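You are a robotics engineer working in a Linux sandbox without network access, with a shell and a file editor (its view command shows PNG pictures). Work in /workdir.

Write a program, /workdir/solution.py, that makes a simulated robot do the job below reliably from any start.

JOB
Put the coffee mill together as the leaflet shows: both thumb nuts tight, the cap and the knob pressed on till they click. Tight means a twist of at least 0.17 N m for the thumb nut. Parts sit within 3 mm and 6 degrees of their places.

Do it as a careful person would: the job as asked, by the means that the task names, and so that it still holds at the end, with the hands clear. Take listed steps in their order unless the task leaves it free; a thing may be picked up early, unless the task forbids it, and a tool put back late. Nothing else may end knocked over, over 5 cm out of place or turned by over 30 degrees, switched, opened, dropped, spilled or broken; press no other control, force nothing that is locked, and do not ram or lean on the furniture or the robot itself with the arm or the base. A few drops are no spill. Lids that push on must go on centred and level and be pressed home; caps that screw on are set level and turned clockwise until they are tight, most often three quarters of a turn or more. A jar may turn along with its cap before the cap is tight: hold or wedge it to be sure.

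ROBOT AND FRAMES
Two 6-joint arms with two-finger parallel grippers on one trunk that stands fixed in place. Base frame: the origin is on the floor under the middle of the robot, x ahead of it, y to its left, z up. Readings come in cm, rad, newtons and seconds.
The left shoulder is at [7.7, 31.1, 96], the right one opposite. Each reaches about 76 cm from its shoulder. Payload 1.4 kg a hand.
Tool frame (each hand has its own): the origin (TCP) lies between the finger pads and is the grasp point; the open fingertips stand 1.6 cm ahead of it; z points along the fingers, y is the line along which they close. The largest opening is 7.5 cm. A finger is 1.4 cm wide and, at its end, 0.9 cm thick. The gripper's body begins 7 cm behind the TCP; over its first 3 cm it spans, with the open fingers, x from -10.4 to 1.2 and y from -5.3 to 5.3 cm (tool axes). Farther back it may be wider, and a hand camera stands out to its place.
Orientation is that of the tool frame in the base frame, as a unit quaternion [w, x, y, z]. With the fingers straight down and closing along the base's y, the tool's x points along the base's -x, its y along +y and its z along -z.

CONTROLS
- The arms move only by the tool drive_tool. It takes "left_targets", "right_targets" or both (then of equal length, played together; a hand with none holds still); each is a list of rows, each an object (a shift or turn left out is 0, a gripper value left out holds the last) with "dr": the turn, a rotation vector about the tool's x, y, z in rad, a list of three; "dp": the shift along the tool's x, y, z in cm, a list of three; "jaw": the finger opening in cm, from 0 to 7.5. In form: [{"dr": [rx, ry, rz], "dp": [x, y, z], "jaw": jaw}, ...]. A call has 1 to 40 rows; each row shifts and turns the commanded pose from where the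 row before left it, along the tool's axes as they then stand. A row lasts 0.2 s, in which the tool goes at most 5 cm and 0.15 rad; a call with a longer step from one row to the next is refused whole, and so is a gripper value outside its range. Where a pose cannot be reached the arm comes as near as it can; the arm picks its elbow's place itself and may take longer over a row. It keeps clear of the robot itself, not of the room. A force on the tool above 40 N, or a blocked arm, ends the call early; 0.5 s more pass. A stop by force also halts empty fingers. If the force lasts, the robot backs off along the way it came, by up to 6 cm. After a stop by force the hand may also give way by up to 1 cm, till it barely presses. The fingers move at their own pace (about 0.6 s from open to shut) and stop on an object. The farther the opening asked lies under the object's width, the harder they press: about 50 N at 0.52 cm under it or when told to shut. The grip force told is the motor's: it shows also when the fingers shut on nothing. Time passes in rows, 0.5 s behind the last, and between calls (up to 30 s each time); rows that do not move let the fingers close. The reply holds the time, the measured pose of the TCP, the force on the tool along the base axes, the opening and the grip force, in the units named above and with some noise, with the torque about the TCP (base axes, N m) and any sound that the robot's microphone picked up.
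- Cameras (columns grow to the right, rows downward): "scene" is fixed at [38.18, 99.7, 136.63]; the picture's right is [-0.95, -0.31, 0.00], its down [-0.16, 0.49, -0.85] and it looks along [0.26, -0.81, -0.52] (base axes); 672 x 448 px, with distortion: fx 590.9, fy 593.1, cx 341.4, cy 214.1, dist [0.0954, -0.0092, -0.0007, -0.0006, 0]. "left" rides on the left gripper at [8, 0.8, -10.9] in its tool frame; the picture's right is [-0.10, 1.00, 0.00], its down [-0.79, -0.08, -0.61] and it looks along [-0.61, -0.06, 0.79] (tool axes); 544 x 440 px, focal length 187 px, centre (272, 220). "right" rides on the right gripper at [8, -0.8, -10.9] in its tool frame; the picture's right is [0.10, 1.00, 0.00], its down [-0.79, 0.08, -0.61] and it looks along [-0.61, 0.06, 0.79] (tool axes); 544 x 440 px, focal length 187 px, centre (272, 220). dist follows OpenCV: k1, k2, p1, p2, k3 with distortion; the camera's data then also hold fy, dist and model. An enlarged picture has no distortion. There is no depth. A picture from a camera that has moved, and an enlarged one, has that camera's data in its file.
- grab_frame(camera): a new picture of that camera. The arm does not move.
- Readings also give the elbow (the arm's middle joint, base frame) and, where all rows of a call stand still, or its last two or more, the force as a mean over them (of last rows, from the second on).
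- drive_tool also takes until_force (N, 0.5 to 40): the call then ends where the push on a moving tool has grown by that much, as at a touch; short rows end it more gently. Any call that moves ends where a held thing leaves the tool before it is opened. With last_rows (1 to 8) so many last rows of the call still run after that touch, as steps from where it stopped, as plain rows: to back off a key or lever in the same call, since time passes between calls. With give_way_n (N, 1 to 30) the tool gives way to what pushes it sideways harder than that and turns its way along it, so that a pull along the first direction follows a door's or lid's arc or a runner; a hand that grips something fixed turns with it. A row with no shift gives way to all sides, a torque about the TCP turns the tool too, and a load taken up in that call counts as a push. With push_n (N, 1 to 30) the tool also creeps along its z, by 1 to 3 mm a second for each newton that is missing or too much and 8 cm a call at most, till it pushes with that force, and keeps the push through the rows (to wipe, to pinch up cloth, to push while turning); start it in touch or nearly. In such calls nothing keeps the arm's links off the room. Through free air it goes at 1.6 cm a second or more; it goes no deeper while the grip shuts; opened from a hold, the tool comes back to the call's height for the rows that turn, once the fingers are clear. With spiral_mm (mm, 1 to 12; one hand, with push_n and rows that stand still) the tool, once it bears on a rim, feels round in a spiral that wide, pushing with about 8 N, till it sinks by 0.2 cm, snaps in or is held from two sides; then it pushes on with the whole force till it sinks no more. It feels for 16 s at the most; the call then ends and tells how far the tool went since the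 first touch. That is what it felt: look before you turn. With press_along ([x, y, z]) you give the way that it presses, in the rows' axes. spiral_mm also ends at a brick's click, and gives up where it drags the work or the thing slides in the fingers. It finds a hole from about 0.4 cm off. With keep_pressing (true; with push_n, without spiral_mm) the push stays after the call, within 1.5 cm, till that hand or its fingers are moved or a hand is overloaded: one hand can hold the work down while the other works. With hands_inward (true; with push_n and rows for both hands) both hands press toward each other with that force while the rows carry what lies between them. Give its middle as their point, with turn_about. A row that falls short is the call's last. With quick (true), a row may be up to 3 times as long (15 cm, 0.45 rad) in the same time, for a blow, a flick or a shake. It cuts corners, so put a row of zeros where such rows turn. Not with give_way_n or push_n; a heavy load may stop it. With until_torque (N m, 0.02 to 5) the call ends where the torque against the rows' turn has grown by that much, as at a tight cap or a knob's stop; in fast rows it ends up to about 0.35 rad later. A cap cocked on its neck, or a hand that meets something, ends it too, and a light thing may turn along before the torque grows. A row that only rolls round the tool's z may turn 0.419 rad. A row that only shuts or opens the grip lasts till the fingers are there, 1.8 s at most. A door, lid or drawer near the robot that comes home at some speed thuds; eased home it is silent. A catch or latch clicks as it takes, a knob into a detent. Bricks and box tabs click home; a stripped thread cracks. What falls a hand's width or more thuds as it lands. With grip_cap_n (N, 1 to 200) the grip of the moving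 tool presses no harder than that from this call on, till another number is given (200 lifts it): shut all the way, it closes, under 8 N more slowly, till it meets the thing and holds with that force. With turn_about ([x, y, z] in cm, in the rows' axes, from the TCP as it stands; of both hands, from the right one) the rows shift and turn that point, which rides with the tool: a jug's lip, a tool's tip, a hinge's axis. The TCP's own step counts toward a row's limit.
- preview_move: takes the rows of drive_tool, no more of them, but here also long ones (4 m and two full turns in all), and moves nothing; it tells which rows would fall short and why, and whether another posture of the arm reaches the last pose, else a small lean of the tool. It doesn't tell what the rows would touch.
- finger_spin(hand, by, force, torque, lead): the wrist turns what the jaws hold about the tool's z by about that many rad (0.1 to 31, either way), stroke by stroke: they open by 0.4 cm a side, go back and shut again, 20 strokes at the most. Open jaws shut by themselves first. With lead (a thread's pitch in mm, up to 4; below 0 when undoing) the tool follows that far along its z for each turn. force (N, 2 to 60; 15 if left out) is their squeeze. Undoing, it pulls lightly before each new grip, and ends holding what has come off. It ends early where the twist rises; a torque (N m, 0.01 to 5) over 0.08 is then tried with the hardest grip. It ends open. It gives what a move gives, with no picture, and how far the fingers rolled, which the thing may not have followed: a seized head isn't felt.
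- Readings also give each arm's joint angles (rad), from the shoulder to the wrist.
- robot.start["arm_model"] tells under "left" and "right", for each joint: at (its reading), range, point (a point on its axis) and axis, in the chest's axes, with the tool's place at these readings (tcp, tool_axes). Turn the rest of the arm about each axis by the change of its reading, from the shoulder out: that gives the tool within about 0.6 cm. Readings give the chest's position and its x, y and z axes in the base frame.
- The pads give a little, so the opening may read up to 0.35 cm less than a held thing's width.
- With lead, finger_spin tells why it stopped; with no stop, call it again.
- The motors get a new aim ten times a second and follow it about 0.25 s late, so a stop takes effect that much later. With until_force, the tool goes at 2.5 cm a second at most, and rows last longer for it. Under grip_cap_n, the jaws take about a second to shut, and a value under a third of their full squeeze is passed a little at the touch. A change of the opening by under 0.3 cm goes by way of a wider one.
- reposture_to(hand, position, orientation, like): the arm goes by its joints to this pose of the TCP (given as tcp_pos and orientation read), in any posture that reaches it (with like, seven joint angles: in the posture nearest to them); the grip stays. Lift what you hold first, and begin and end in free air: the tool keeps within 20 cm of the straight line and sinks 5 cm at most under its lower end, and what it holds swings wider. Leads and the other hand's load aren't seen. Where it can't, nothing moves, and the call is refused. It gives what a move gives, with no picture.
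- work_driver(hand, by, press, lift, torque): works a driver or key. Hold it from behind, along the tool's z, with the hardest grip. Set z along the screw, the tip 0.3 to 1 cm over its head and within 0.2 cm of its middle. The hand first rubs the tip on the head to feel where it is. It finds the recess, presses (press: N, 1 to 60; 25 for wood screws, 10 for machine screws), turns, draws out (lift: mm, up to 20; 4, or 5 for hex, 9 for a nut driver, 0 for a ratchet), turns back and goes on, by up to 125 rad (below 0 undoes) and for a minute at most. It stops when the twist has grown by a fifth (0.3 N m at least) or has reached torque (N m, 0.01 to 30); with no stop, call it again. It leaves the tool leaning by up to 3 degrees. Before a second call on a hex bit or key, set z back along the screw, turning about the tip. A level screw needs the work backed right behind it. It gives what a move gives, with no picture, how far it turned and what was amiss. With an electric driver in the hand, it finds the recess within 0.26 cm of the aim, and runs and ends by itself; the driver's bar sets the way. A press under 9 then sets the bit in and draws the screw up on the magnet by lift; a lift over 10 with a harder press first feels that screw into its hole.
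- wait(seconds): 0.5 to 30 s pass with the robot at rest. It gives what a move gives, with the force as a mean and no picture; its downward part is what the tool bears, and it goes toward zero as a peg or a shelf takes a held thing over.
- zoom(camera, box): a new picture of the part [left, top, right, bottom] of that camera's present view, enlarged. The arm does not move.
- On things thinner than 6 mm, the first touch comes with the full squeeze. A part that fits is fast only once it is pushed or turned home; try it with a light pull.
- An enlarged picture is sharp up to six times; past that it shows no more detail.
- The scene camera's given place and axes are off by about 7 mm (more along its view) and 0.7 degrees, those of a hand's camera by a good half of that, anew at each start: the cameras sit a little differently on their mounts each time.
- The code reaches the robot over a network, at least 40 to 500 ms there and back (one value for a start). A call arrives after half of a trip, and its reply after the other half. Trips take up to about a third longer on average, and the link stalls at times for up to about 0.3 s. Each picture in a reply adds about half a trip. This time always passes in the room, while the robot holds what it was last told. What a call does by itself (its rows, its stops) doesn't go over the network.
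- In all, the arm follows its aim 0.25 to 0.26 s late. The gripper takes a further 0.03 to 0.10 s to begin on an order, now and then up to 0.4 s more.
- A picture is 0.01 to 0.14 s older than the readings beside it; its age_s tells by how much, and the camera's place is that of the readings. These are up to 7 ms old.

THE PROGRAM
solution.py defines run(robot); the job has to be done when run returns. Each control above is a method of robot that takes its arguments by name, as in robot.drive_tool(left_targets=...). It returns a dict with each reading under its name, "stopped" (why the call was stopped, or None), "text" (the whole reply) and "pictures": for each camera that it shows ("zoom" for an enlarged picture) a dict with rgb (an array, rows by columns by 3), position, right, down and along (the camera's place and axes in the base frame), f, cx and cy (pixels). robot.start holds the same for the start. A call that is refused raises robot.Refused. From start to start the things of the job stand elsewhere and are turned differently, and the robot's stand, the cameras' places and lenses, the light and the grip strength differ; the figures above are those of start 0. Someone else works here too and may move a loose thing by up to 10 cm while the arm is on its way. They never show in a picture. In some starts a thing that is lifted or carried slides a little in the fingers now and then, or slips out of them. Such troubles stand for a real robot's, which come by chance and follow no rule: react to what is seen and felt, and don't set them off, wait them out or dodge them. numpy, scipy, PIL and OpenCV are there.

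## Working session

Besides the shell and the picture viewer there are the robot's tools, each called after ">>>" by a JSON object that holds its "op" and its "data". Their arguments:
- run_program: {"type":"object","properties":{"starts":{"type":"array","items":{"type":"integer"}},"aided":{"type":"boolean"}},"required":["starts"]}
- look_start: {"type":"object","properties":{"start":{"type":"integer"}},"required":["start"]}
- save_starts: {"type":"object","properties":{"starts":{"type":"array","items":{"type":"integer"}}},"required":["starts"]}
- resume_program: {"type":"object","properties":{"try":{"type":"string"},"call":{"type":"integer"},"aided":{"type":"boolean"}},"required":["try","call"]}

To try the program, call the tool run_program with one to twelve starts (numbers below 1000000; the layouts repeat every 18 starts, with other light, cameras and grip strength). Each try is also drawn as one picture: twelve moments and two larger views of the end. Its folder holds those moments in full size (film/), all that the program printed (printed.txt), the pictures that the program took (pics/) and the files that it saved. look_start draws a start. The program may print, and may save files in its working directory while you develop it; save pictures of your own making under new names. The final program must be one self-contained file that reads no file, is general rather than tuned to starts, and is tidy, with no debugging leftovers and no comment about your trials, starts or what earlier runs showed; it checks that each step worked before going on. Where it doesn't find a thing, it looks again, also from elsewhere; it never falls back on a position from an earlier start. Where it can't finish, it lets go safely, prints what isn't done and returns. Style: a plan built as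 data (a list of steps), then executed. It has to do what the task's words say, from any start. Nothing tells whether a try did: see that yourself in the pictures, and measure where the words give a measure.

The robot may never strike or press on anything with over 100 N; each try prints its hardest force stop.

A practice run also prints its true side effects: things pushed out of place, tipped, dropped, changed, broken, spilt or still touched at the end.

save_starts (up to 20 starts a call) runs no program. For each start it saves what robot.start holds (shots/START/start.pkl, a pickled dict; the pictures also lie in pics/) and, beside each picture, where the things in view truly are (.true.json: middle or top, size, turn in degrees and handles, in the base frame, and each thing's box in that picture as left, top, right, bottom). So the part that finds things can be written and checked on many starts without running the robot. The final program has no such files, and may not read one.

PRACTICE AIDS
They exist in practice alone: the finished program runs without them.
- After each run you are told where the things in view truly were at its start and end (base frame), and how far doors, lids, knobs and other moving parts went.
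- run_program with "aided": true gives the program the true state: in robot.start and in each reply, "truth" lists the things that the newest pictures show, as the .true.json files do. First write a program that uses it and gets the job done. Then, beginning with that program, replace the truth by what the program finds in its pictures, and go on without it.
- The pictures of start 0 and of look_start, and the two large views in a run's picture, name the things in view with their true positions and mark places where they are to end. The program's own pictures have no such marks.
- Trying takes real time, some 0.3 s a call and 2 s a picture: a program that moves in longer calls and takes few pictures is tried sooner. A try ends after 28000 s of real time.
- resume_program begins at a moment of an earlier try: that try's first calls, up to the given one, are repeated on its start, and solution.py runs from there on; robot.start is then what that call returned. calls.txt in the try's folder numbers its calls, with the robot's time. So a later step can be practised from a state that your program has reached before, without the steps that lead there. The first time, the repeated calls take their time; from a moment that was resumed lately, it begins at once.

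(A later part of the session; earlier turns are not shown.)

>>> {"op": "run_program", "data": {"starts": [72,73,74,76,78,79,81,82,84,85,86,88]}}

```text
start 72: the program ran to its end; ended at 1960 s after 1165 calls; force stops 0; side effects: none; picture: runs/027_start72/film.png
truly, at the start (base frame, cm): coffee mill middle [51.6, 11.5, 79.6], turned -89.0 degrees; grounds cup middle [48.3, 44.3, 76.6], turned -88.0 degrees; mill spindle middle [67.1, 31.5, 81.4], turned -88.0 degrees; cone burr middle [57.6, 31.1, 76.3], turned -88.0 degrees; coil spring middle [59.3, 40.2, 75.7], turned -88.0 degrees; ring burr middle [47.6, 30.8, 76.0], turned -88.0 degrees; bean hopper middle [63.6, -16.3, 77.2], turned -91.0 degrees; hopper cover middle [53.7, -11.2, 75.5], turned -91.0 degrees; setting ring middle [43.5, -27.2, 75.1], turned -91.0 degrees; mill crank middle [43.6, -17.5, 76.8], turned -91.0 degrees; thumb nut middle [65.6, 46.9, 75.3], turned -88.0 degrees; thumb nut middle [65.8, 40.4, 75.3], turned -88.0 degrees; spindle cap middle [53.6, -18.7, 75.3], turned -91.0 degrees; crank knob middle [53.5, -25.7, 76.3], turned -91.0 degrees; duster middle [47.4, 62.4, 74.7]; burr tray middle [55.8, 38.1, 75.1], turned -88.0 degrees
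truly, at the end (base frame, cm): coffee mill middle [51.6, 11.5, 79.6], turned -89.0 degrees; grounds cup middle [49.1, 11.5, 77.5], turned -89.0 degrees; bean hopper middle [51.6, 11.5, 86.2], turned -89.0 degrees; hopper cover middle [51.6, 11.4, 89.4], turned -63.0 degrees; setting ring middle [51.5, 11.4, 91.1], turned -108.0 degrees; mill crank middle [51.5, 7.7, 92.9], turned -91.0 degrees; thumb nut middle [51.7, 5.5, 84.7], turned -68.0 degrees; thumb nut middle [51.6, 17.5, 84.7], turned 139.0 degrees; spindle cap middle [51.5, 11.3, 93.8], turned -60.0 degrees; crank knob middle [51.5, 4.0, 94.0], turned -42.0 degrees; burr tray middle [55.8, 38.1, 75.1], turned -88.0 degrees; duster middle [47.4, 62.4, 74.7]; crank tray middle [53.6, -18.2, 74.9], turned -91.0 degrees
The mill is put together.

start 73: the program ran to its end; ended at 1826 s after 1083 calls; force stops 0; side effects: none; picture: runs/027_start73/film.png
truly, at the start (base frame, cm): coffee mill middle [54.9, 15.1, 79.6], turned -83.0 degrees; grounds cup middle [46.3, 46.3, 76.6], turned -88.0 degrees; mill spindle middle [65.2, 33.5, 81.4], turned -88.0 degrees; cone burr middle [55.7, 33.2, 76.3], turned -88.0 degrees; coil spring middle [57.3, 42.2, 75.7], turned -88.0 degrees; ring burr middle [45.7, 32.7, 76.0], turned -88.0 degrees; bean hopper middle [64.0, -13.4, 77.2], turned -84.0 degrees; hopper cover middle [53.5, -9.4, 75.5], turned -84.0 degrees; setting ring middle [45.2, -26.6, 75.1], turned -84.0 degrees; mill crank middle [44.2, -16.9, 76.8], turned -84.0 degrees; thumb nut middle [63.6, 49.0, 75.3], turned -88.0 degrees; thumb nut middle [63.8, 42.5, 75.3], turned -88.0 degrees; spindle cap middle [54.3, -16.9, 75.3], turned -84.0 degrees; crank knob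 middle [55.0, -23.9, 76.3], turned -84.0 degrees; duster middle [47.4, 62.4, 74.7]; burr tray middle [53.9, 40.1, 75.1], turned -88.0 degrees
truly, at the end (base frame, cm): coffee mill middle [54.9, 15.1, 79.6], turned -83.0 degrees; grounds cup middle [52.4, 14.7, 77.5], turned -83.0 degrees; bean hopper middle [54.9, 15.0, 86.2], turned -83.0 degrees; hopper cover middle [54.9, 15.0, 89.4], turned -63.0 degrees; setting ring middle [54.9, 14.9, 91.1], turned -50.0 degrees; mill crank middle [55.2, 11.3, 92.9], turned -86.0 degrees; thumb nut middle [55.6, 9.2, 84.7], turned -156.0 degrees; thumb nut middle [54.2, 21.1, 84.7], turned 180.0 degrees; spindle cap middle [54.9, 14.8, 93.8], turned -56.0 degrees; crank knob middle [55.4, 7.6, 94.0], turned -48.0 degrees; burr tray middle [53.9, 40.1, 75.1], turned -88.0 degrees; duster middle [47.4, 62.4, 74.7]; crank tray middle [54.2, -16.4, 74.9], turned -84.0 degrees
The mill is put together.

start 74: the program ran to its end; ended at 1854 s after 1117 calls; force stops 0; side effects: none; picture: runs/027_start74/film.png
truly, at the start (base frame, cm): coffee mill middle [51.9, 13.8, 79.6], turned -100.0 degrees; grounds cup middle [43.6, 45.3, 76.6], turned -91.0 degrees; mill spindle middle [61.6, 31.3, 81.4], turned -91.0 degrees; cone burr middle [52.1, 31.6, 76.3], turned -91.0 degrees; coil spring middle [54.3, 40.5, 75.7], turned -91.0 degrees; ring burr middle [42.1, 31.8, 76.0], turned -91.0 degrees; bean hopper middle [60.1, -15.5, 77.2], turned -90.0 degrees; hopper cover middle [50.1, -10.6, 75.5], turned -90.0 degrees; setting ring middle [40.1, -26.8, 75.1], turned -90.0 degrees; mill crank middle [40.1, -17.1, 76.8], turned -90.0 degrees; thumb nut middle [61.0, 46.9, 75.3], turned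 -91.0 degrees; thumb nut middle [60.8, 40.4, 75.3], turned -91.0 degrees; spindle cap middle [50.1, -18.1, 75.3], turned -90.0 degrees; crank knob middle [50.1, -25.1, 76.3], turned -90.0 degrees; duster middle [42.4, 62.4, 74.7]; burr tray middle [50.8, 38.6, 75.1], turned -91.0 degrees
truly, at the end (base frame, cm): coffee mill middle [51.9, 13.8, 79.6], turned -100.0 degrees; grounds cup middle [49.4, 14.2, 77.5], turned -100.0 degrees; bean hopper middle [51.9, 13.7, 86.2], turned -100.0 degrees; hopper cover middle [51.8, 13.6, 89.4], turned -74.0 degrees; setting ring middle [51.8, 13.6, 91.1], turned -57.0 degrees; mill crank middle [51.1, 10.1, 92.9], turned -101.0 degrees; thumb nut middle [52.9, 19.7, 84.7], turned 145.0 degrees; thumb nut middle [50.9, 7.9, 84.7], turned 130.0 degrees; spindle cap middle [51.8, 13.5, 93.8], turned -71.0 degrees; crank knob middle [50.4, 6.4, 94.0], turned -50.0 degrees; burr tray middle [50.8, 38.6, 75.1], turned -91.0 degrees; duster middle [42.4, 62.4, 74.7]; crank tray middle [50.1, -17.6, 74.9], turned -90.0 degrees
fit ring burr: the part slipped out of the left hand
The mill is put together.

start 76: the program ran to its end; ended at 2079 s after 1164 calls; force stops 0; side effects: none; picture: runs/027_start76/film.png
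truly, at the start (base frame, cm): coffee mill middle [52.1, 9.3, 79.6], turned -81.0 degrees; grounds cup middle [41.0, 43.4, 76.6], turned -85.0 degrees; mill spindle middle [60.6, 31.7, 81.4], turned -85.0 degrees; cone burr middle [51.1, 30.8, 76.3], turned -85.0 degrees; coil spring middle [52.3, 39.9, 75.7], turned -85.0 degrees; ring burr middle [41.1, 29.9, 76.0], turned -85.0 degrees; bean hopper middle [59.8, -13.0, 77.2], turned -87.0 degrees; hopper cover middle [49.6, -8.5, 75.5], turned -87.0 degrees; setting ring middle [40.5, -25.3, 75.1], turned -87.0 degrees; mill crank middle [40.0, -15.6, 76.8], turned -87.0 degrees; thumb nut middle [58.1, 47.0, 75.3], turned -85.0 degrees; thumb nut middle [58.7, 40.5, 75.3], turned -85.0 degrees; spindle cap middle [50.0, -16.0, 75.3], turned -87.0 degrees; crank knob middle [50.4, -23.0, 76.3], turned -87.0 degrees; crank tray middle [50.0, -15.5, 74.9], turned -87.0 degrees; duster middle [42.4, 62.4, 74.7]
truly, at the end (base frame, cm): coffee mill middle [52.1, 9.3, 79.6], turned -82.0 degrees; grounds cup middle [49.5, 9.0, 77.5], turned -82.0 degrees; bean hopper middle [52.1, 9.2, 86.2], turned -82.0 degrees; hopper cover middle [52.0, 9.2, 89.4], turned -59.0 degrees; setting ring middle [52.0, 9.2, 91.1], turned -104.0 degrees; mill crank middle [52.4, 5.6, 92.9], turned -84.0 degrees; thumb nut middle [51.2, 15.2, 84.7], turned 162.0 degrees; thumb nut middle [53.0, 3.3, 84.7], turned -126.0 degrees; spindle cap middle [52.0, 9.1, 93.8], turned -64.0 degrees; crank knob middle [52.8, 1.9, 94.0], turned -64.0 degrees; burr tray middle [49.0, 37.6, 75.1], turned -85.0 degrees; duster middle [42.4, 62.4, 74.7]; crank tray middle [50.0, -15.5, 74.9], turned -87.0 degrees
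fit coil spring: the part slipped out of the left hand
fit hopper: the part slipped out of the left hand
The mill is put together.

start 78: the program ran to its end; ended at 1651 s after 871 calls; force stops 0; side effects: none; picture: runs/027_start78/film.png
truly, at the start (base frame, cm): coffee mill middle [54.9, 4.8, 79.6], turned -117.0 degrees; grounds cup middle [46.3, 41.3, 76.6], turned -91.0 degrees; mill spindle middle [64.4, 27.6, 81.4], turned -91.0 degrees; cone burr middle [54.9, 27.7, 76.3], turned -91.0 degrees; coil spring middle [57.0, 36.7, 75.7], turned -91.0 degrees; ring burr middle [44.9, 27.8, 76.0], turned -91.0 degrees; bean hopper middle [64.4, -20.1, 77.2], turned -85.0 degrees; hopper cover middle [54.0, -16.0, 75.5], turned -85.0 degrees; setting ring middle [45.5, -33.1, 75.1], turned -85.0 degrees; mill crank middle [44.7, -23.4, 76.8], turned -85.0 degrees; thumb nut middle [63.6, 43.1, 75.3], turned -91.0 degrees; thumb nut middle [63.5, 36.6, 75.3], turned -91.0 degrees; spindle cap middle [54.7, -23.5, 75.3], turned -85.0 degrees; crank knob middle [55.3, -30.5, 76.3], turned -85.0 degrees; duster middle [47.4, 57.4, 74.7]; burr tray middle [53.5, 34.7, 75.1], turned -91.0 degrees
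truly, at the end (base frame, cm): coffee mill middle [54.9, 4.8, 79.6], turned -117.0 degrees; grounds cup middle [52.6, 5.9, 77.5], turned -117.0 degrees; mill spindle middle [54.8, 4.8, 87.0], turned -123.0 degrees; bean hopper middle [54.9, 4.8, 86.2], turned -116.0 degrees; hopper cover middle [54.8, 4.8, 89.4], turned -60.0 degrees; setting ring middle [41.6, -15.1, 75.1], turned -54.0 degrees; mill crank middle [44.7, -23.4, 76.8], turned -85.0 degrees; thumb nut middle [57.6, 10.2, 84.7], turned 147.0 degrees; thumb nut middle [52.2, -0.5, 84.7], turned -135.0 degrees; spindle cap middle [54.7, -23.5, 75.3], turned -85.0 degrees; crank knob middle [55.3, -30.5, 76.3], turned -85.0 degrees; duster middle [47.4, 57.4, 74.7]; burr tray middle [53.5, 34.7, 75.1], turned -91.0 degrees; crank tray middle [54.7, -23.0, 74.9], turned -85.0 degrees
fit ring burr: the part slipped out of the left hand
fit setting ring: the right hand finds no free way
fit setting ring: the right hand finds no free way
fit setting ring: the right hand finds no free way
fit setting ring: the right hand finds no free way
fit setting ring: the right hand finds no free way
fit setting ring: the right hand finds no free way
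Not done: fit setting ring, fit crank, press_on spindle cap, press_on crank knob

start 79: the program ran to its end; ended at 507 s after 293 calls; force stops 0; side effects: none; picture: runs/027_start79/film.png
truly, at the start (base frame, cm): coffee mill middle [55.1, 9.2, 79.6], turned -100.0 degrees; grounds cup middle [45.8, 40.9, 76.6], turned -89.0 degrees; mill spindle middle [64.3, 27.6, 81.4], turned -89.0 degrees; cone burr middle [54.8, 27.5, 76.3], turned -89.0 degrees; coil spring middle [56.7, 36.5, 75.7], turned -89.0 degrees; ring burr middle [44.8, 27.4, 76.0], turned -89.0 degrees; bean hopper middle [64.4, -20.8, 77.2], turned -90.0 degrees; hopper cover middle [54.4, -15.9, 75.5], turned -90.0 degrees; setting ring middle [44.4, -32.1, 75.1], turned -90.0 degrees; mill crank middle [44.4, -22.4, 76.8], turned -90.0 degrees; thumb nut middle [63.2, 43.1, 75.3], turned -89.0 degrees; thumb nut middle [63.2, 36.6, 75.3], turned -89.0 degrees; spindle cap middle [54.4, -23.4, 75.3], turned -90.0 degrees; crank knob middle [54.4, -30.4, 76.3], turned -90.0 degrees; duster middle [47.4, 57.4, 74.7]; burr tray middle [53.2, 34.5, 75.1], turned -89.0 degrees
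truly, at the end (base frame, cm): coffee mill middle [55.2, 9.2, 79.6], turned -100.0 degrees; grounds cup middle [52.6, 9.6, 77.5], turned -100.0 degrees; mill spindle middle [55.1, 9.2, 87.0], turned -100.0 degrees; cone burr middle [55.1, 9.2, 84.0], turned -100.0 degrees; coil spring middle [42.6, -13.8, 75.7], turned -134.0 degrees; ring burr middle [55.1, 9.2, 83.4], turned -100.0 degrees; bean hopper middle [64.4, -20.8, 77.2], turned -90.0 degrees; hopper cover middle [54.4, -15.9, 75.5], turned -90.0 degrees; setting ring middle [44.4, -32.1, 75.1], turned -90.0 degrees; mill crank middle [44.4, -22.4, 76.8], turned -90.0 degrees; thumb nut middle [63.2, 43.1, 75.3], turned -89.0 degrees; thumb nut middle [63.2, 36.6, 75.3], turned -89.0 degrees; spindle cap middle [54.4, -23.4, 75.3], turned -90.0 degrees; crank knob middle [54.4, -30.4, 76.3], turned -90.0 degrees; duster middle [47.4, 57.4, 74.7]; burr tray middle [53.2, 34.5, 75.1], turned -89.0 degrees
fit coil spring: the left hand finds no free way
fit coil spring: the left hand finds no free way
fit coil spring: the left hand finds no free way
fit coil spring: the left hand finds no free way
fit coil spring: the left hand finds no free way
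fit coil spring: the left hand finds no free way
Not done: fit coil spring, fit hopper, fit thumb nut, tighten thumb nut, fit thumb nut, tighten thumb nut, fit hopper cover, fit setting ring, fit crank, press_on spindle cap, press_on crank knob

start 81: the program ran to its end; ended at 1953 s after 991 calls; force stops 0; side effects: none; picture: runs/027_start81/film.png
truly, at the start (base frame, cm): coffee mill middle [51.3, 11.3, 79.6], turned -83.0 degrees; grounds cup middle [43.2, 45.2, 76.6], turned -89.0 degrees; mill spindle middle [61.8, 32.0, 81.4], turned -89.0 degrees; cone burr middle [52.3, 31.9, 76.3], turned -89.0 degrees; coil spring middle [54.1, 40.9, 75.7], turned -89.0 degrees; ring burr middle [42.3, 31.7, 76.0], turned -89.0 degrees; bean hopper middle [60.9, -16.4, 77.2], turned -92.0 degrees; hopper cover middle [51.1, -11.0, 75.5], turned -92.0 degrees; setting ring middle [40.5, -26.8, 75.1], turned -92.0 degrees; mill crank middle [40.8, -17.1, 76.8], turned -92.0 degrees; thumb nut middle [60.5, 47.5, 75.3], turned -89.0 degrees; thumb nut middle [60.6, 41.0, 75.3], turned -89.0 degrees; spindle cap middle [50.8, -18.5, 75.3], turned -92.0 degrees; crank knob middle [50.5, -25.5, 76.3], turned -92.0 degrees; crank tray middle [50.8, -18.0, 74.9], turned -92.0 degrees; duster middle [42.4, 62.4, 74.7]
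truly, at the end (base frame, cm): coffee mill middle [51.3, 11.3, 79.6], turned -84.0 degrees; grounds cup middle [48.7, 11.1, 77.5], turned -84.0 degrees; bean hopper middle [51.3, 11.3, 86.2], turned -84.0 degrees; hopper cover middle [51.3, 11.3, 89.4], turned -68.0 degrees; setting ring middle [51.3, 11.2, 91.1], turned -114.0 degrees; mill crank middle [51.7, 7.7, 92.9], turned -84.0 degrees; thumb nut middle [51.9, 5.3, 84.7], turned 138.0 degrees; thumb nut middle [50.6, 17.3, 84.7], turned 171.0 degrees; spindle cap middle [51.3, 11.2, 93.8], turned -71.0 degrees; crank knob middle [52.1, 3.9, 94.0], turned -49.0 degrees; burr tray middle [50.6, 38.8, 75.1], turned -89.0 degrees; duster middle [42.4, 62.4, 74.7]; crank tray middle [50.8, -18.0, 74.9], turned -92.0 degrees
The mill is put together.

start 82: the program ran to its end; ended at 2012 s after 1116 calls; force stops 0; side effects: none; picture: runs/027_start82/film.png
truly, at the start (base frame, cm): coffee mill middle [51.5, 14.0, 79.6], turned -78.0 degrees; grounds cup middle [40.8, 46.7, 76.6], turned -89.0 degrees; mill spindle middle [59.4, 33.6, 81.4], turned -89.0 degrees; cone burr middle [49.9, 33.4, 76.3], turned -89.0 degrees; coil spring middle [51.7, 42.5, 75.7], turned -89.0 degrees; ring burr middle [39.9, 33.2, 76.0], turned -89.0 degrees; bean hopper middle [62.7, -14.2, 77.2], turned -93.0 degrees; hopper cover middle [53.0, -8.8, 75.5], turned -93.0 degrees; setting ring middle [42.3, -24.5, 75.1], turned -93.0 degrees; mill crank middle [42.7, -14.8, 76.8], turned -93.0 degrees; thumb nut middle [58.1, 49.1, 75.3], turned -89.0 degrees; thumb nut middle [58.2, 42.6, 75.3], turned -89.0 degrees; spindle cap middle [52.6, -16.3, 75.3], turned -93.0 degrees; crank knob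 middle [52.3, -23.2, 76.3], turned -93.0 degrees; duster middle [42.4, 62.4, 74.7]; burr tray middle [48.3, 40.4, 75.1], turned -89.0 degrees
truly, at the end (base frame, cm): coffee mill middle [51.4, 13.9, 79.6], turned -79.0 degrees; grounds cup middle [48.9, 13.4, 77.5], turned -79.0 degrees; bean hopper middle [51.4, 13.9, 86.2], turned -79.0 degrees; hopper cover middle [51.4, 13.8, 89.4], turned -70.0 degrees; setting ring middle [51.4, 13.7, 91.1], turned -96.0 degrees; mill crank middle [51.9, 10.2, 92.9], turned -81.0 degrees; thumb nut middle [50.3, 19.8, 84.7], turned 162.0 degrees; thumb nut middle [52.5, 8.0, 84.7], turned 138.0 degrees; spindle cap middle [51.4, 13.6, 93.8], turned -58.0 degrees; crank knob middle [52.5, 6.4, 94.0], turned -72.0 degrees; burr tray middle [48.3, 40.4, 75.1], turned -89.0 degrees; duster middle [42.4, 62.4, 74.7]; crank tray middle [52.6, -15.8, 74.9], turned -93.0 degrees
fit grounds cup: the grounds cup is not where it was
The mill is put together.

start 84: the program ran to its end; ended at 1769 s after 1062 calls; force stops 0; side effects: none; picture: runs/027_start84/film.png
truly, at the start (base frame, cm): coffee mill middle [51.2, 16.5, 79.6], turned -72.0 degrees; grounds cup middle [43.6, 50.3, 76.6], turned -91.0 degrees; mill spindle middle [61.8, 36.5, 81.4], turned -91.0 degrees; cone burr middle [52.3, 36.7, 76.3], turned -91.0 degrees; coil spring middle [54.4, 45.6, 75.7], turned -91.0 degrees; ring burr middle [42.3, 36.8, 76.0], turned -91.0 degrees; bean hopper middle [62.1, -11.1, 77.2], turned -95.0 degrees; hopper cover middle [52.6, -5.3, 75.5], turned -95.0 degrees; setting ring middle [41.2, -20.6, 75.1], turned -95.0 degrees; mill crank middle [42.1, -10.9, 76.8], turned -95.0 degrees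; thumb nut middle [61.0, 52.0, 75.3], turned -91.0 degrees; thumb nut middle [60.9, 45.5, 75.3], turned -91.0 degrees; spindle cap middle [51.9, -12.8, 75.3], turned -95.0 degrees; crank knob middle [51.3, -19.7, 76.3], turned -95.0 degrees; duster middle [42.4, 67.4, 74.7]; burr tray middle [50.9, 43.7, 75.1], turned -91.0 degrees
truly, at the end (base frame, cm): coffee mill middle [51.2, 16.5, 79.6], turned -72.0 degrees; grounds cup middle [48.8, 15.7, 77.5], turned -72.0 degrees; bean hopper middle [51.2, 16.4, 86.2], turned -72.0 degrees; hopper cover middle [51.1, 16.4, 89.4], turned -73.0 degrees; setting ring middle [51.1, 16.4, 91.1], turned -45.0 degrees; mill crank middle [52.1, 12.9, 92.9], turned -73.0 degrees; thumb nut middle [53.1, 10.8, 84.7], turned 146.0 degrees; thumb nut middle [49.3, 22.2, 84.7], turned 158.0 degrees; spindle cap middle [51.1, 16.3, 93.8], turned -69.0 degrees; crank knob middle [53.2, 9.3, 94.0], turned -78.0 degrees; burr tray middle [50.9, 43.7, 75.1], turned -91.0 degrees; duster middle [42.4, 67.4, 74.7]; crank tray middle [52.0, -12.3, 74.9], turned -95.0 degrees
fit grounds cup: the grounds cup is not where it was
The mill is put together.

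start 85: the program ran to its end; ended at 1721 s after 1014 calls; force stops 0; side effects: none; picture: runs/027_start85/film.png
truly, at the start (base frame, cm): coffee mill middle [50.8, 14.5, 79.6], turned -90.0 degrees; grounds cup middle [43.2, 46.6, 76.6], turned -90.0 degrees; mill spindle middle [61.6, 33.1, 81.4], turned -90.0 degrees; cone burr middle [52.1, 33.1, 76.3], turned -90.0 degrees; coil spring middle [54.1, 42.1, 75.7], turned -90.0 degrees; ring burr middle [42.1, 33.0, 76.0], turned -90.0 degrees; bean hopper middle [60.2, -16.3, 77.2], turned -92.0 degrees; hopper cover middle [50.4, -11.0, 75.5], turned -92.0 degrees; setting ring middle [39.8, -26.8, 75.1], turned -92.0 degrees; mill crank middle [40.2, -17.1, 76.8], turned -92.0 degrees; thumb nut middle [60.5, 48.6, 75.3], turned -90.0 degrees; thumb nut middle [60.6, 42.1, 75.3], turned -90.0 degrees; spindle cap middle [50.1, -18.5, 75.3], turned -92.0 degrees; crank knob middle [49.9, -25.5, 76.3], turned -92.0 degrees; duster middle [42.4, 62.4, 74.7]; burr tray middle [50.6, 40.1, 75.1], turned -90.0 degrees
truly, at the end (base frame, cm): coffee mill middle [50.8, 14.5, 79.6], turned -90.0 degrees; grounds cup middle [48.2, 14.4, 77.5], turned -90.0 degrees; bean hopper middle [50.8, 14.4, 86.2], turned -89.0 degrees; hopper cover middle [50.7, 14.4, 89.4], turned -67.0 degrees; setting ring middle [50.7, 14.4, 91.1], turned -106.0 degrees; mill crank middle [50.8, 10.8, 92.9], turned -90.0 degrees; thumb nut middle [50.8, 20.5, 84.7], turned 155.0 degrees; thumb nut middle [50.8, 8.5, 84.7], turned 141.0 degrees; spindle cap middle [50.7, 14.3, 93.8], turned -61.0 degrees; crank knob middle [50.8, 7.0, 94.0], turned -42.0 degrees; burr tray middle [50.6, 40.1, 75.1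], turned -90.0 degrees; duster middle [42.4, 62.4, 74.7]; crank tray middle [50.1, -18.0, 74.9], turned -92.0 degrees
The mill is put together.

start 86: the program ran to its end; ended at 1542 s after 860 calls; force stops 0; side effects: none; picture: runs/027_start86/film.png
truly, at the start (base frame, cm): coffee mill middle [52.6, 8.5, 79.6], turned -91.0 degrees; grounds cup middle [47.4, 41.7, 76.6], turned -94.0 degrees; mill spindle middle [64.8, 27.0, 81.4], turned -94.0 degrees; cone burr middle [55.4, 27.6, 76.3], turned -94.0 degrees; coil spring middle [58.0, 36.4, 75.7], turned -94.0 degrees; ring burr middle [45.4, 28.3, 76.0], turned -94.0 degrees; bean hopper middle [66.7, -22.3, 77.2], turned -106.0 degrees; hopper cover middle [58.5, -14.7, 75.5], turned -106.0 degrees; setting ring middle [44.3, -27.4, 75.1], turned -106.0 degrees; mill crank middle [47.1, -18.1, 76.8], turned -106.0 degrees; thumb nut middle [64.9, 42.5, 75.3], turned -94.0 degrees; thumb nut middle [64.4, 36.0, 75.3], turned -94.0 degrees; spindle cap middle [56.4, -21.9, 75.3], turned -106.0 degrees; crank knob middle [54.4, -28.6, 76.3], turned -106.0 degrees; duster middle [47.4, 57.4, 74.7]; burr tray middle [54.3, 34.7, 75.1], turned -94.0 degrees
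truly, at the end (base frame, cm): coffee mill middle [52.6, 8.5, 79.6], turned -91.0 degrees; grounds cup middle [50.1, 8.5, 77.5], turned -91.0 degrees; mill spindle middle [52.6, 8.5, 87.0], turned -90.0 degrees; coil spring middle [52.6, 8.5, 87.0], turned -108.0 degrees; ring burr middle [52.6, 8.5, 83.4], turned -91.0 degrees; bean hopper middle [52.6, 8.5, 86.2], turned -90.0 degrees; hopper cover middle [58.5, -14.7, 75.5], turned -106.0 degrees; setting ring middle [44.3, -27.4, 75.1], turned -106.0 degrees; mill crank middle [47.1, -18.1, 76.8], turned -106.0 degrees; thumb nut middle [59.5, 33.9, 75.6], turned 41.0 degrees; thumb nut middle [52.7, 14.5, 84.7], turned 169.0 degrees; spindle cap middle [56.4, -21.9, 75.3], turned -106.0 degrees; crank knob middle [54.4, -28.6, 76.3], turned -106.0 degrees; duster middle [47.4, 57.4, 74.7]; burr tray middle [54.3, 34.7, 75.1], turned -94.0 degrees; crank tray middle [56.5, -21.4, 74.9], turned -106.0 degrees
fit thumb nut: the part slipped out of the left hand
tighten thumb nut: the fingers came off the thumb nut
tighten thumb nut: the left camera does not make out the mill and the trays
tighten thumb nut: the fingers came off the thumb nut
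tighten thumb nut: the fingers came off the thumb nut
tighten thumb nut: the fingers came off the thumb nut
fit thumb nut: the thumb nut is nowhere to be seen
fit thumb nut: the thumb nut is nowhere to be seen
fit thumb nut: the thumb nut is nowhere to be seen
fit thumb nut: the thumb nut is nowhere to be seen
fit thumb nut: the thumb nut is nowhere to be seen
fit thumb nut: the thumb nut is nowhere to be seen
Not done: fit thumb nut, tighten thumb nut, fit hopper cover, fit setting ring, fit crank, press_on spindle cap, press_on crank knob

start 88: the program ran to its end; ended at 1632 s after 922 calls; force stops 0; side effects: none; picture: runs/027_start88/film.png
truly, at the start (base frame, cm): coffee mill middle [53.5, 2.9, 79.6], turned -91.0 degrees; grounds cup middle [46.3, 36.4, 76.6], turned -81.0 degrees; mill spindle middle [66.6, 26.0, 81.4], turned -81.0 degrees; cone burr middle [57.2, 24.5, 76.3], turned -81.0 degrees; coil spring middle [57.8, 33.7, 75.7], turned -81.0 degrees; ring burr middle [47.4, 22.9, 76.0], turned -81.0 degrees; bean hopper middle [63.6, -20.3, 77.2], turned -84.0 degrees; hopper cover middle [53.2, -16.3, 75.5], turned -84.0 degrees; setting ring middle [44.8, -33.4, 75.1], turned -84.0 degrees; mill crank middle [43.9, -23.8, 76.8], turned -84.0 degrees; thumb nut middle [63.2, 41.1, 75.3], turned -81.0 degrees; thumb nut middle [64.2, 34.7, 75.3], turned -81.0 degrees; spindle cap middle [53.9, -23.8, 75.3], turned -84.0 degrees; crank knob middle [54.6, -30.7, 76.3], turned -84.0 degrees; duster middle [47.4, 57.4, 74.7]; burr tray middle [54.6, 31.2, 75.1], turned -81.0 degrees
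truly, at the end (base frame, cm): coffee mill middle [53.5, 2.9, 79.6], turned -91.0 degrees; grounds cup middle [50.9, 2.9, 77.5], turned -91.0 degrees; mill spindle middle [53.4, 2.8, 87.0], turned -79.0 degrees; bean hopper middle [53.4, 2.9, 86.2], turned -91.0 degrees; hopper cover middle [53.3, 2.8, 89.4], turned -61.0 degrees; setting ring middle [53.3, 2.8, 91.1], turned 11.0 degrees; mill crank middle [43.9, -23.8, 76.8], turned -84.0 degrees; thumb nut middle [53.6, 8.9, 84.7], turned 167.0 degrees; thumb nut middle [53.3, -3.1, 84.7], turned -114.0 degrees; spindle cap middle [53.9, -23.8, 75.3], turned -84.0 degrees; crank knob middle [54.6, -30.7, 76.3], turned -84.0 degrees; duster middle [47.4, 57.4, 74.7]; crank tray middle [53.9, -23.3, 74.9], turned -84.0 degrees; burr tray middle [54.6, 31.2, 75.1], turned -81.0 degrees
fit ring burr: the ring burr is not where it was
fit thumb nut: the part slipped out of the left hand
fit crank: no hand can take the crank to its place
fit crank: no hand can take the crank to its place
fit crank: no hand can take the crank to its place
fit crank: no hand can take the crank to its place
fit crank: no hand can take the crank to its place
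fit crank: no hand can take the crank to its place
Not done: fit crank, press_on spindle cap, press_on crank knob
```

```bash
cd /workdir && cat src/a_geom.py src/c_parts.py
```

```text
import contextlib
import functools
import heapq
import itertools
import math
import re
from dataclasses import dataclass

import cv2
import numpy as np
from scipy.spatial.transform import Rotation

cv2.setNumThreads(1)


# ---------------------------------------------------------------- poses (cm, rad, 4 x 4 matrices)

UP = np.array([0.0, 0.0, 1.0])
DEG = math.pi / 180


def norm(v):
    return float(np.linalg.norm(v))


def unit(v):
    return np.asarray(v, float) / norm(v)


def wrap(angle, period=2 * math.pi):
    return (angle + period / 2) % period - period / 2


def rot(vector):
    return cv2.Rodrigues(np.asarray(vector, float))[0]


def rotvec(matrix):
    return Rotation.from_matrix(matrix).as_rotvec()


def pose(position=(0, 0, 0), turn=None):
    """A pose from a position and either a rotation matrix or an angle about the vertical."""
    T = np.eye(4)
    T[:3, 3] = position
    if turn is not None:
        T[:3, :3] = turn if np.ndim(turn) else rot(UP * turn)
    return T


def inv(T):
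    return pose(-T[:3, :3].T @ T[:3, 3], T[:3, :3].T)


def apply(T, points):
    return np.asarray(points, float) @ T[:3, :3].T + T[:3, 3]


def from_twist(x):
    return pose(x[:3], rot(x[3:]))


def to_twist(T):
    return np.r_[T[:3, 3], rotvec(T[:3, :3])]


def shifted(T, shift):
    return pose(T[:3, 3] + shift, T[:3, :3])


def turned(T, vector, about):
    """T turned by a rotation vector (base axes) about a point."""
    R = rot(vector)
    return pose(R @ (T[:3, 3] - about) + about, R @ T[:3, :3])


def yaw_of(T):
    return math.atan2(T[1, 0] - T[0, 1], T[0, 0] + T[1, 1])


def lean_of(T):
    return math.acos(np.clip(T[2, 2], -1, 1))


def tool_pose(position, heading, tilt):
    """Fingers leaning forward by tilt toward the heading, closing along a level line."""
    return pose(position, rot(UP * heading) @ rot([0, -tilt, 0]) @ np.diag([-1.0, 1.0, -1.0]))


def finger_pose(point, position, heading, tilt):
    """The tool pose that has a point of the tool at a position."""
    T = tool_pose((0, 0, 0), heading, tilt)
    return shifted(T, position - apply(T, point))


def heading_of(tool):
    return math.atan2(-tool[0, 1], tool[1, 1])


# ---------------------------------------------------------------- shapes

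def loft(rings):
    """A closed solid through rings of points, from the bottom ring out, up and in to the top ring."""
    rings = np.asarray(rings, float)
    m, n = rings.shape[:2]
    points = np.vstack([rings.reshape(-1, 3), rings[0].mean(0), rings[-1].mean(0)])
    i = np.arange(n)
    j = (i + 1) % n
    faces = [np.c_[j, i, np.full(n, m * n)], np.c_[i + (m - 1) * n, j + (m - 1) * n, np.full(n, m * n + 1)]]
    for k in range(0, (m - 1) * n, n):
        faces += [np.c_[i + k, j + k, j + k + n], np.c_[i + k, j + k + n, i + k + n]]
    return points, np.vstack(faces)


def circle(radius, z, n=40):
    a = np.arange(n) * 2 * math.pi / n
    return np.c_[radius * np.cos(a), radius * np.sin(a), np.full(n, z)]


def rectangle(half_x, half_y, z, corner=0.0):
    if not corner:
        return np.array([[half_x, half_y, z], [-half_x, half_y, z], [-half_x, -half_y, z], [half_x, -half_y, z]])
    a = (np.arange(4)[:, None] + np.linspace(0, 1, 5)).ravel() * math.pi / 2
    return np.repeat(rectangle(half_x - corner, half_y - corner, z), 5, 0) + corner * np.c_[np.cos(a), np.sin(a), 0 * a]


def lathe(*profile, n=40):
    return loft([circle(r, z, n) for r, z in profile])


def block(half_x, half_y, low, high, corner=0.0, fillet=0.0):
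    if not fillet:
        return loft([rectangle(half_x, half_y, z, corner) for z in (low, high)])
    arc = [(fillet * (1 - math.sin(a)), fillet * (1 - math.cos(a))) for a in np.linspace(0, math.pi / 2, 4)]
    levels = [(inset, low + rise) for inset, rise in arc] + [(inset, high - rise) for inset, rise in arc[::-1]]
    return loft([rectangle(half_x - d, half_y - d, z, max(corner - d, 0.01)) for d, z in levels])


def placed(solid, position, turn=None):
    return apply(pose(position, turn), solid[0]), solid[1]


def bounds(points):
    middle, half = (points.max(0) + points.min(0)) / 2, np.ptp(points, axis=0) / 2
    return middle, half, np.hypot(*(points - middle)[:, :2].T).max() < 1.02 * half[:2].min()


class Shape:
    """Solids, plus closed lines drawn on them, that can tell which edges a camera sees."""

    def __init__(self, solids, lines=(), crease=40 * DEG):
        starts = np.cumsum([0] + [len(points) for points, _ in solids] + [len(line) for line in lines])
        self.points = np.vstack([points for points, _ in solids] + list(lines))
        self.faces = np.vstack([faces + start for (_, faces), start in zip(solids, starts)])
        a, b, c = self.points[self.faces].transpose(1, 0, 2)
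        normals = np.cross(b - a, c - a)
        self.areas = np.linalg.norm(normals, axis=1) + 1e-12
        self.normals = normals / self.areas[:, None]
        self.levels = (self.normals * a).sum(1)
        edges = np.sort(self.faces[:, [0, 1, 1, 2, 2, 0]].reshape(-1, 2), axis=1)
        order = np.lexsort(edges.T)
        self.edges = edges[order[::2]]
        self.sides = order.reshape(-1, 2) // 3
        self.sharp = (self.normals[self.sides[:, 0]] * self.normals[self.sides[:, 1]]).sum(1) < math.cos(crease)
        loops = [start + np.arange(len(line)) for line, start in zip(lines, starts[len(solids):])]
        self.lines = np.vstack([np.zeros((0, 2), int)] + [np.c_[loop, np.roll(loop, 1)] for loop in loops])
        self.low, self.high = self.points.min(0), self.points.max(0)
        self.middle = (self.low + self.high) / 2
        self.reach = float(np.linalg.norm(self.points - self.middle, axis=1).max())
        self.bounds = [bounds(points) for points, _ in solids]

    def distance(self, points):
        """How far each point lies outside the boxes and upright cylinders round the solids."""
        nearest = np.full(len(points), np.inf)
        for middle, half, is_round in self.bounds:
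            gaps = np.abs(points - middle) - half
            if is_round:
                gaps[:, :2] = np.c_[np.hypot(*(points - middle)[:, :2].T) - half[0], np.full(len(points), -9.0)]
            nearest = np.minimum(nearest, np.linalg.norm(np.maximum(gaps, 0), axis=1) + np.minimum(gaps.max(1), 0))
        return nearest

    def skin(self, spacing):
        """Points on the surface, about a spacing apart."""
        rng = np.random.default_rng(0)
        count = int(2 * self.areas.sum() / spacing ** 2)
        faces = self.faces[rng.choice(len(self.faces), count, p=self.areas / self.areas.sum())]
        points = np.vstack([self.points, (self.points[faces] * rng.dirichlet(np.ones(3), count)[..., None]).sum(1)])
        return points[np.unique(np.round(points / spacing), axis=0, return_index=True)[1]]

    def edges_from(self, eye):
        front = (self.normals @ eye > self.levels)[self.sides]
        return np.vstack([self.edges[(front[:, 0] != front[:, 1]) | (self.sharp & front[:, 0])], self.lines])

    def hides(self, eye, points, slack=0.08):
        """Which of the points lie behind this shape, seen from the eye."""
        rays = points - eye
        lengths = np.linalg.norm(rays, axis=1)
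        rays = rays / lengths[:, None]
        along = rays @ (self.middle - eye)
        near = np.flatnonzero(norm(self.middle - eye) ** 2 - along ** 2 < self.reach ** 2)
        hidden = np.zeros(len(points), bool)
        front = self.normals @ eye > self.levels
        if len(near) and front.any():
            a, b, c = (self.points[self.faces[front]] - eye).transpose(1, 0, 2)
            d = rays[near]
            ray, face = np.nonzero((d @ np.cross(a, b).T <= 0) & (d @ np.cross(b, c).T <= 0) & (d @ np.cross(c, a).T <= 0))
            normals = self.normals[front][face]
            depth = (normals * a[face]).sum(1) / np.minimum((normals * d[ray]).sum(1), -1e-9)
            hidden[near[ray[(depth > 0) & (depth < lengths[near[ray]] - slack)]]] = True
        return hidden


# ---------------------------------------------------------------- what the things look like

OPEN = 7.5
TABLE = 74.0
TRAY_FLOOR = 0.5
MILL_TOP = 9.45
POCKET_FLOOR = 7.9
STUD_X, STUD_TOP = 6.0, 11.22
SPINDLE_COLLAR, SPINDLE_SHOULDER, SPINDLE_LENGTH = 1.7, 12.85, 13.8
CRANK_PIN_X, CRANK_BAR, CRANK_PIN_TOP = 7.15, 0.95, 2.75


def pin(radius, low, high):
    return lathe((radius, low), (radius, high - 0.11), (radius - 0.11, high), n=16)


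def front_line(half_x, low, high, y):
    return np.array([[half_x, y, low], [-half_x, y, low], [-half_x, y, high], [half_x, y, high]])


def round_shape(profile, hole=None, crease=40):
    return Shape([lathe(*profile, n=32)], [circle(hole, profile[-1][1], 32)] if hole else [], crease * DEG)


def mill_shape():
    levels = ((7.5, 5.5, 1.0), (7.5, 5.5, MILL_TOP), (2.26, 2.26, MILL_TOP), (2.26, 2.26, POCKET_FLOOR))
    studs = [placed(pin(0.25, MILL_TOP, STUD_TOP), (x, 0, 0)) for x in (STUD_X, -STUD_X)]
    return Shape([block(8.5, 6.5, 0, 1.0, 1.2, 0.13), loft([rectangle(*level) for level in levels])] + studs,
                 [front_line(3.01, 1.3, 5.1, -5.5), front_line(3.53, 6.49, 8.53, -5.52), circle(0.46, POCKET_FLOOR, 20)])


def drawer_shape():
    levels = ((2.87, 4.3, 0.02, 0.3), (2.87, 4.3, 3.55, 0.3), (2.51, 3.94, 3.55, 0.05), (2.51, 3.94, 0.4, 0.05))
    knob = lathe((0.7, -2.67), (0.9, -2.47), (0.9, -1.75), (0.49, -1.46), (0.49, -0.76), n=20)
    return Shape([placed(loft([rectangle(*level) for level in levels]), (0, 4.3, 0)),
                  placed(block(3.49, 0.38, 0, 4.3, 0.15, 0.14), (0, -0.38, 0)),
                  placed(knob, (0, 0, 2.16), rot([-math.pi / 2, 0, 0]))])


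def spindle_shape():
    shaft = loft([rectangle(0.4, 0.4, 2.12), rectangle(0.4, 0.4, SPINDLE_SHOULDER - 0.11), rectangle(0.3, 0.3, SPINDLE_SHOULDER)])
    return Shape([shaft, pin(0.3, SPINDLE_SHOULDER, SPINDLE_LENGTH), lathe((0.8, SPINDLE_COLLAR), (0.8, 2.12), n=24),
                  lathe((0.3, 0), (0.41, 0.11), (0.41, SPINDLE_COLLAR), n=16)])


def cone_shape():
    profile = ((1.365, 0), (1.365, 0.1), (0.89, 2.47), (0.89, 3.47), (0.78, 3.58))
    return Shape([lathe(*profile, n=32)], [rectangle(0.425, 0.425, 3.58)], 50 * DEG)


def ring_shape():
    return Shape([block(2.2, 2.2, 0, 1.52, 0.16, 0.15),
                  lathe((2.15, 1.52), (2.15, 2.82), (2.0, 2.97), (1.59, 2.97), (1.59, 0.01), n=32)])


def hopper_shape():
    cup = lathe((2.62, 0), (2.62, 1.65), (2.95, 3.3), (2.95, 5.49), (2.68, 5.49), (2.35, 0.5), n=32)
    return Shape([block(7.3, 1.1, 0, 0.34), cup], [circle(0.36, 0.34, 16) + [x, 0, 0] for x in (STUD_X, -STUD_X)])


def crank_shape():
    hub = lathe((1.0, 0), (1.08, 0.08), (1.08, 1.22), (1.0, 1.3), n=24)
    return Shape([hub, placed(block(3.63, 0.635, 0.35, CRANK_BAR, 0.3), (4.33, 0, 0)),
                  placed(pin(0.345, CRANK_BAR, CRANK_PIN_TOP), (CRANK_PIN_X, 0, 0))], [rectangle(0.42, 0.42, 1.3)], 60 * DEG)


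# Sections of a finger: z, near x, far x, inner y, outer y at the near and the far side. As it looks, and the room that it needs.
FINGER_LOOK = ((-6.6, 0.57, -7.9, 0.58, 2.68, 1.5), (-5.4, 0.57, -7.04, 0.58, 2.53, 1.5),
               (-1.06, 0.545, -3.01, 0.07, 0.74, 0.74), (1.6, 0.52, -0.65, 0.0, 0.285, 0.285))
FINGER_BULK = ((-5.7, 0.7, -10.0, 0.0, 2.6, 2.0), (1.0, 0.7, -2.0, 0.0, 1.1, 1.1), (1.6, 0.7, -0.7, 0.0, 0.9, 0.9))


def hand_shape(jaw, sections=FINGER_LOOK):
    """Both fingers in the tool frame, at an opening."""
    finger = np.array([[[near, inner, z], [near, outer, z], [far, far_outer, z], [far, inner, z]]
                       for z, near, far, inner, outer, far_outer in sections]) + [0, jaw / 2, 0]
    return Shape([loft(finger), loft((finger * [1, -1, 1])[:, ::-1])], crease=130 * DEG)


MILL = mill_shape()
TRAY = Shape([block(12.97, 16.02, 0, 0.93, 1.36, 0.11)])
TRAY_WALLS = Shape([block(13, 16, 0, TRAY_FLOOR)] + [placed(block(0.4, 16, 0, 0.93), (x, 0, 0)) for x in (12.6, -12.6)]
                   + [placed(block(13, 0.4, 0, 0.93), (0, y, 0)) for y in (15.6, -15.6)])
SPINDLE_STAND = Shape([lathe((0.9, 0), (0.9, SPINDLE_COLLAR), n=24)])
CRANK_RESTS = Shape([placed(block(0.5, 1.6, -1.0, high), (x, 0, 0)) for x, high in ((0, 0), (6.5, 0.35))])
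PALM = Shape([placed(block(4.9, 7.0, -10.0, -5.7), (-3.6, 0, 0)), placed(block(3.2, 3.2, -26.0, -10.0), (-4.4, 0, 0))])
HAND_BULK = Shape([placed(block(5.8, 5.4, -10.0, -6.3), (-4.6, 0, 0)), placed(block(3.6, 3.6, -27.0, -10.0), (-4.4, 0, 0)),
                   placed(block(4.2, 2.2, -14.0, -9.7), (5.4, 0, 0))])
ROBOT_BODY = Shape([block(17.0, 60, 0, 86)] + [placed(lathe((8, 86), (8, 99), n=16), (6, y, 0)) for y in (30, -30)])
FINGER_CORNER = np.array([0.4, 0.0, 1.6])       # the lowest point of a finger that leans forward
FINGER_NOSE = np.array([-0.65, 0.0, 1.6])       # and its foremost one


@dataclass(eq=False)
class Kind:
    """A sort of part. Its frame has the origin at its foot, on the axis along which it is fitted."""

    name: str
    shape: Shape
    period: int         # degrees of turn after which it looks the same; 0 if round
    colour: tuple       # log of red over green and of blue over green, in white light
    grip: tuple         # where the fingers' lowest corners go
    width: float        # between the pads
    weight: float       # N
    headings: tuple = (0,)      # degrees, from which the hand may take it
    tilts: tuple = (20, 25, 30, 35, 40, 45, 50)
    count: int = 1

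    def skin(self):
        return self.shape.skin(0.45)

    def hold(self, heading, tilt):
        """The tool's pose, in the part's frame, that grips it from a heading and at a tilt in degrees."""
        return finger_pose(FINGER_CORNER, self.grip - rot(UP * heading * DEG) @ [0.15, 0, 0], heading * DEG, tilt * DEG)

    def opening(self, snug):
        """How far the fingers open round it: widely where it stands free, snugly on the mill."""
        return min(self.width + (1.2 if snug else 2.4), OPEN)

    def twins(self, T):
        """The poses that look the same as T."""
        return [T @ pose(turn=angle * DEG) for angle in range(0, 360, self.period or 15)]

    def swung(self, T):
        """T and, for the crank, whose far end moves much with a small turn, the poses turned a little from it."""
        return [T @ pose(turn=angle * DEG) for angle in ((0, 4, -4, 9, -9) if self.name == "crank" else (0,))]

    def colour_gap(self, hue):
        """The distance of a hue from the kind's, which may look paler or deeper by the light."""
        colour = np.array(self.colour, float)
        depth = np.clip(hue @ colour / (colour @ colour + 1e-9), 0.65, 1.6)
        return np.linalg.norm(hue - np.multiply.outer(depth, colour), axis=-1)


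KINDS = {kind.name: kind for kind in (
    Kind("grounds cup", drawer_shape(), 360, (0.35, -0.72), (0, 2.55, 2.65), 5.74, 0.7, (90,), (45,)),
    Kind("hopper", hopper_shape(), 180, (0.6, -0.6), (0, 0, 3.3), 5.9, 2.0, range(0, 180, 15), range(25, 61, 5)),
    Kind("crank", crank_shape(), 360, (0.06, -0.12), (0, 0, 0.35), 2.15, 0.7, (-22, -11, 0, 11, 22, 169, 180, 191)),
    Kind("spindle", spindle_shape(), 90, (0.05, -0.1), (0, 0, 6.5), 0.8, 0.65),
    Kind("ring burr", ring_shape(), 90, (0, -0.04), (0, 0, 2.0), 4.3, 1.9, range(0, 90, 15)),
    Kind("hopper cover", round_shape(((2.6, 0), (2.6, 0.58), (3.0, 0.58), (3.0, 0.88), (1.2, 1.0), (1.2, 2.08)), 0.6),
         0, (0.07, -0.12), (0, 0, 1.35), 2.4, 0.5),
    Kind("cone burr", cone_shape(), 90, (0.1, -0.2), (0, 0, 2.45), 1.78, 0.55, range(0, 90, 15)),
    Kind("setting ring", round_shape(((1.7, 0), (1.7, 1.05), (1.55, 1.2)), 0.6, 50), 0, (-0.53, -0.92), (0, 0, 0.4), 3.4, 0.2),
    Kind("crank knob", round_shape(((1.0, 0), (1.0, 0.8), (1.4, 1.6), (1.4, 2.8), (1.155, 3.3), (0.6, 3.55)), crease=70),
         0, (1.0, -0.15), (0, 0, 1.45), 2.8, 0.15),
    Kind("thumb nut", round_shape(((0.85, 0), (0.85, 0.56), (1.175, 0.56), (1.175, 1.59)), 0.32),
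         0, (0.14, -0.7), (0, 0, 0.6), 2.35, 0.35, count=2),
    Kind("coil spring", round_shape(((0.72, 0), (0.82, 0.1), (0.82, 2.2), (0.74, 2.3)), 0.65, 60),
         0, (0.07, -0.1), (0, 0, 0.6), 1.65, 0.0),
    Kind("spindle cap", round_shape(((0.9, 0), (0.9, 1.19), (0.7, 1.56))), 0, (0.15, -0.75), (0, 0, 0.42), 1.8, 0.2),
)}
```

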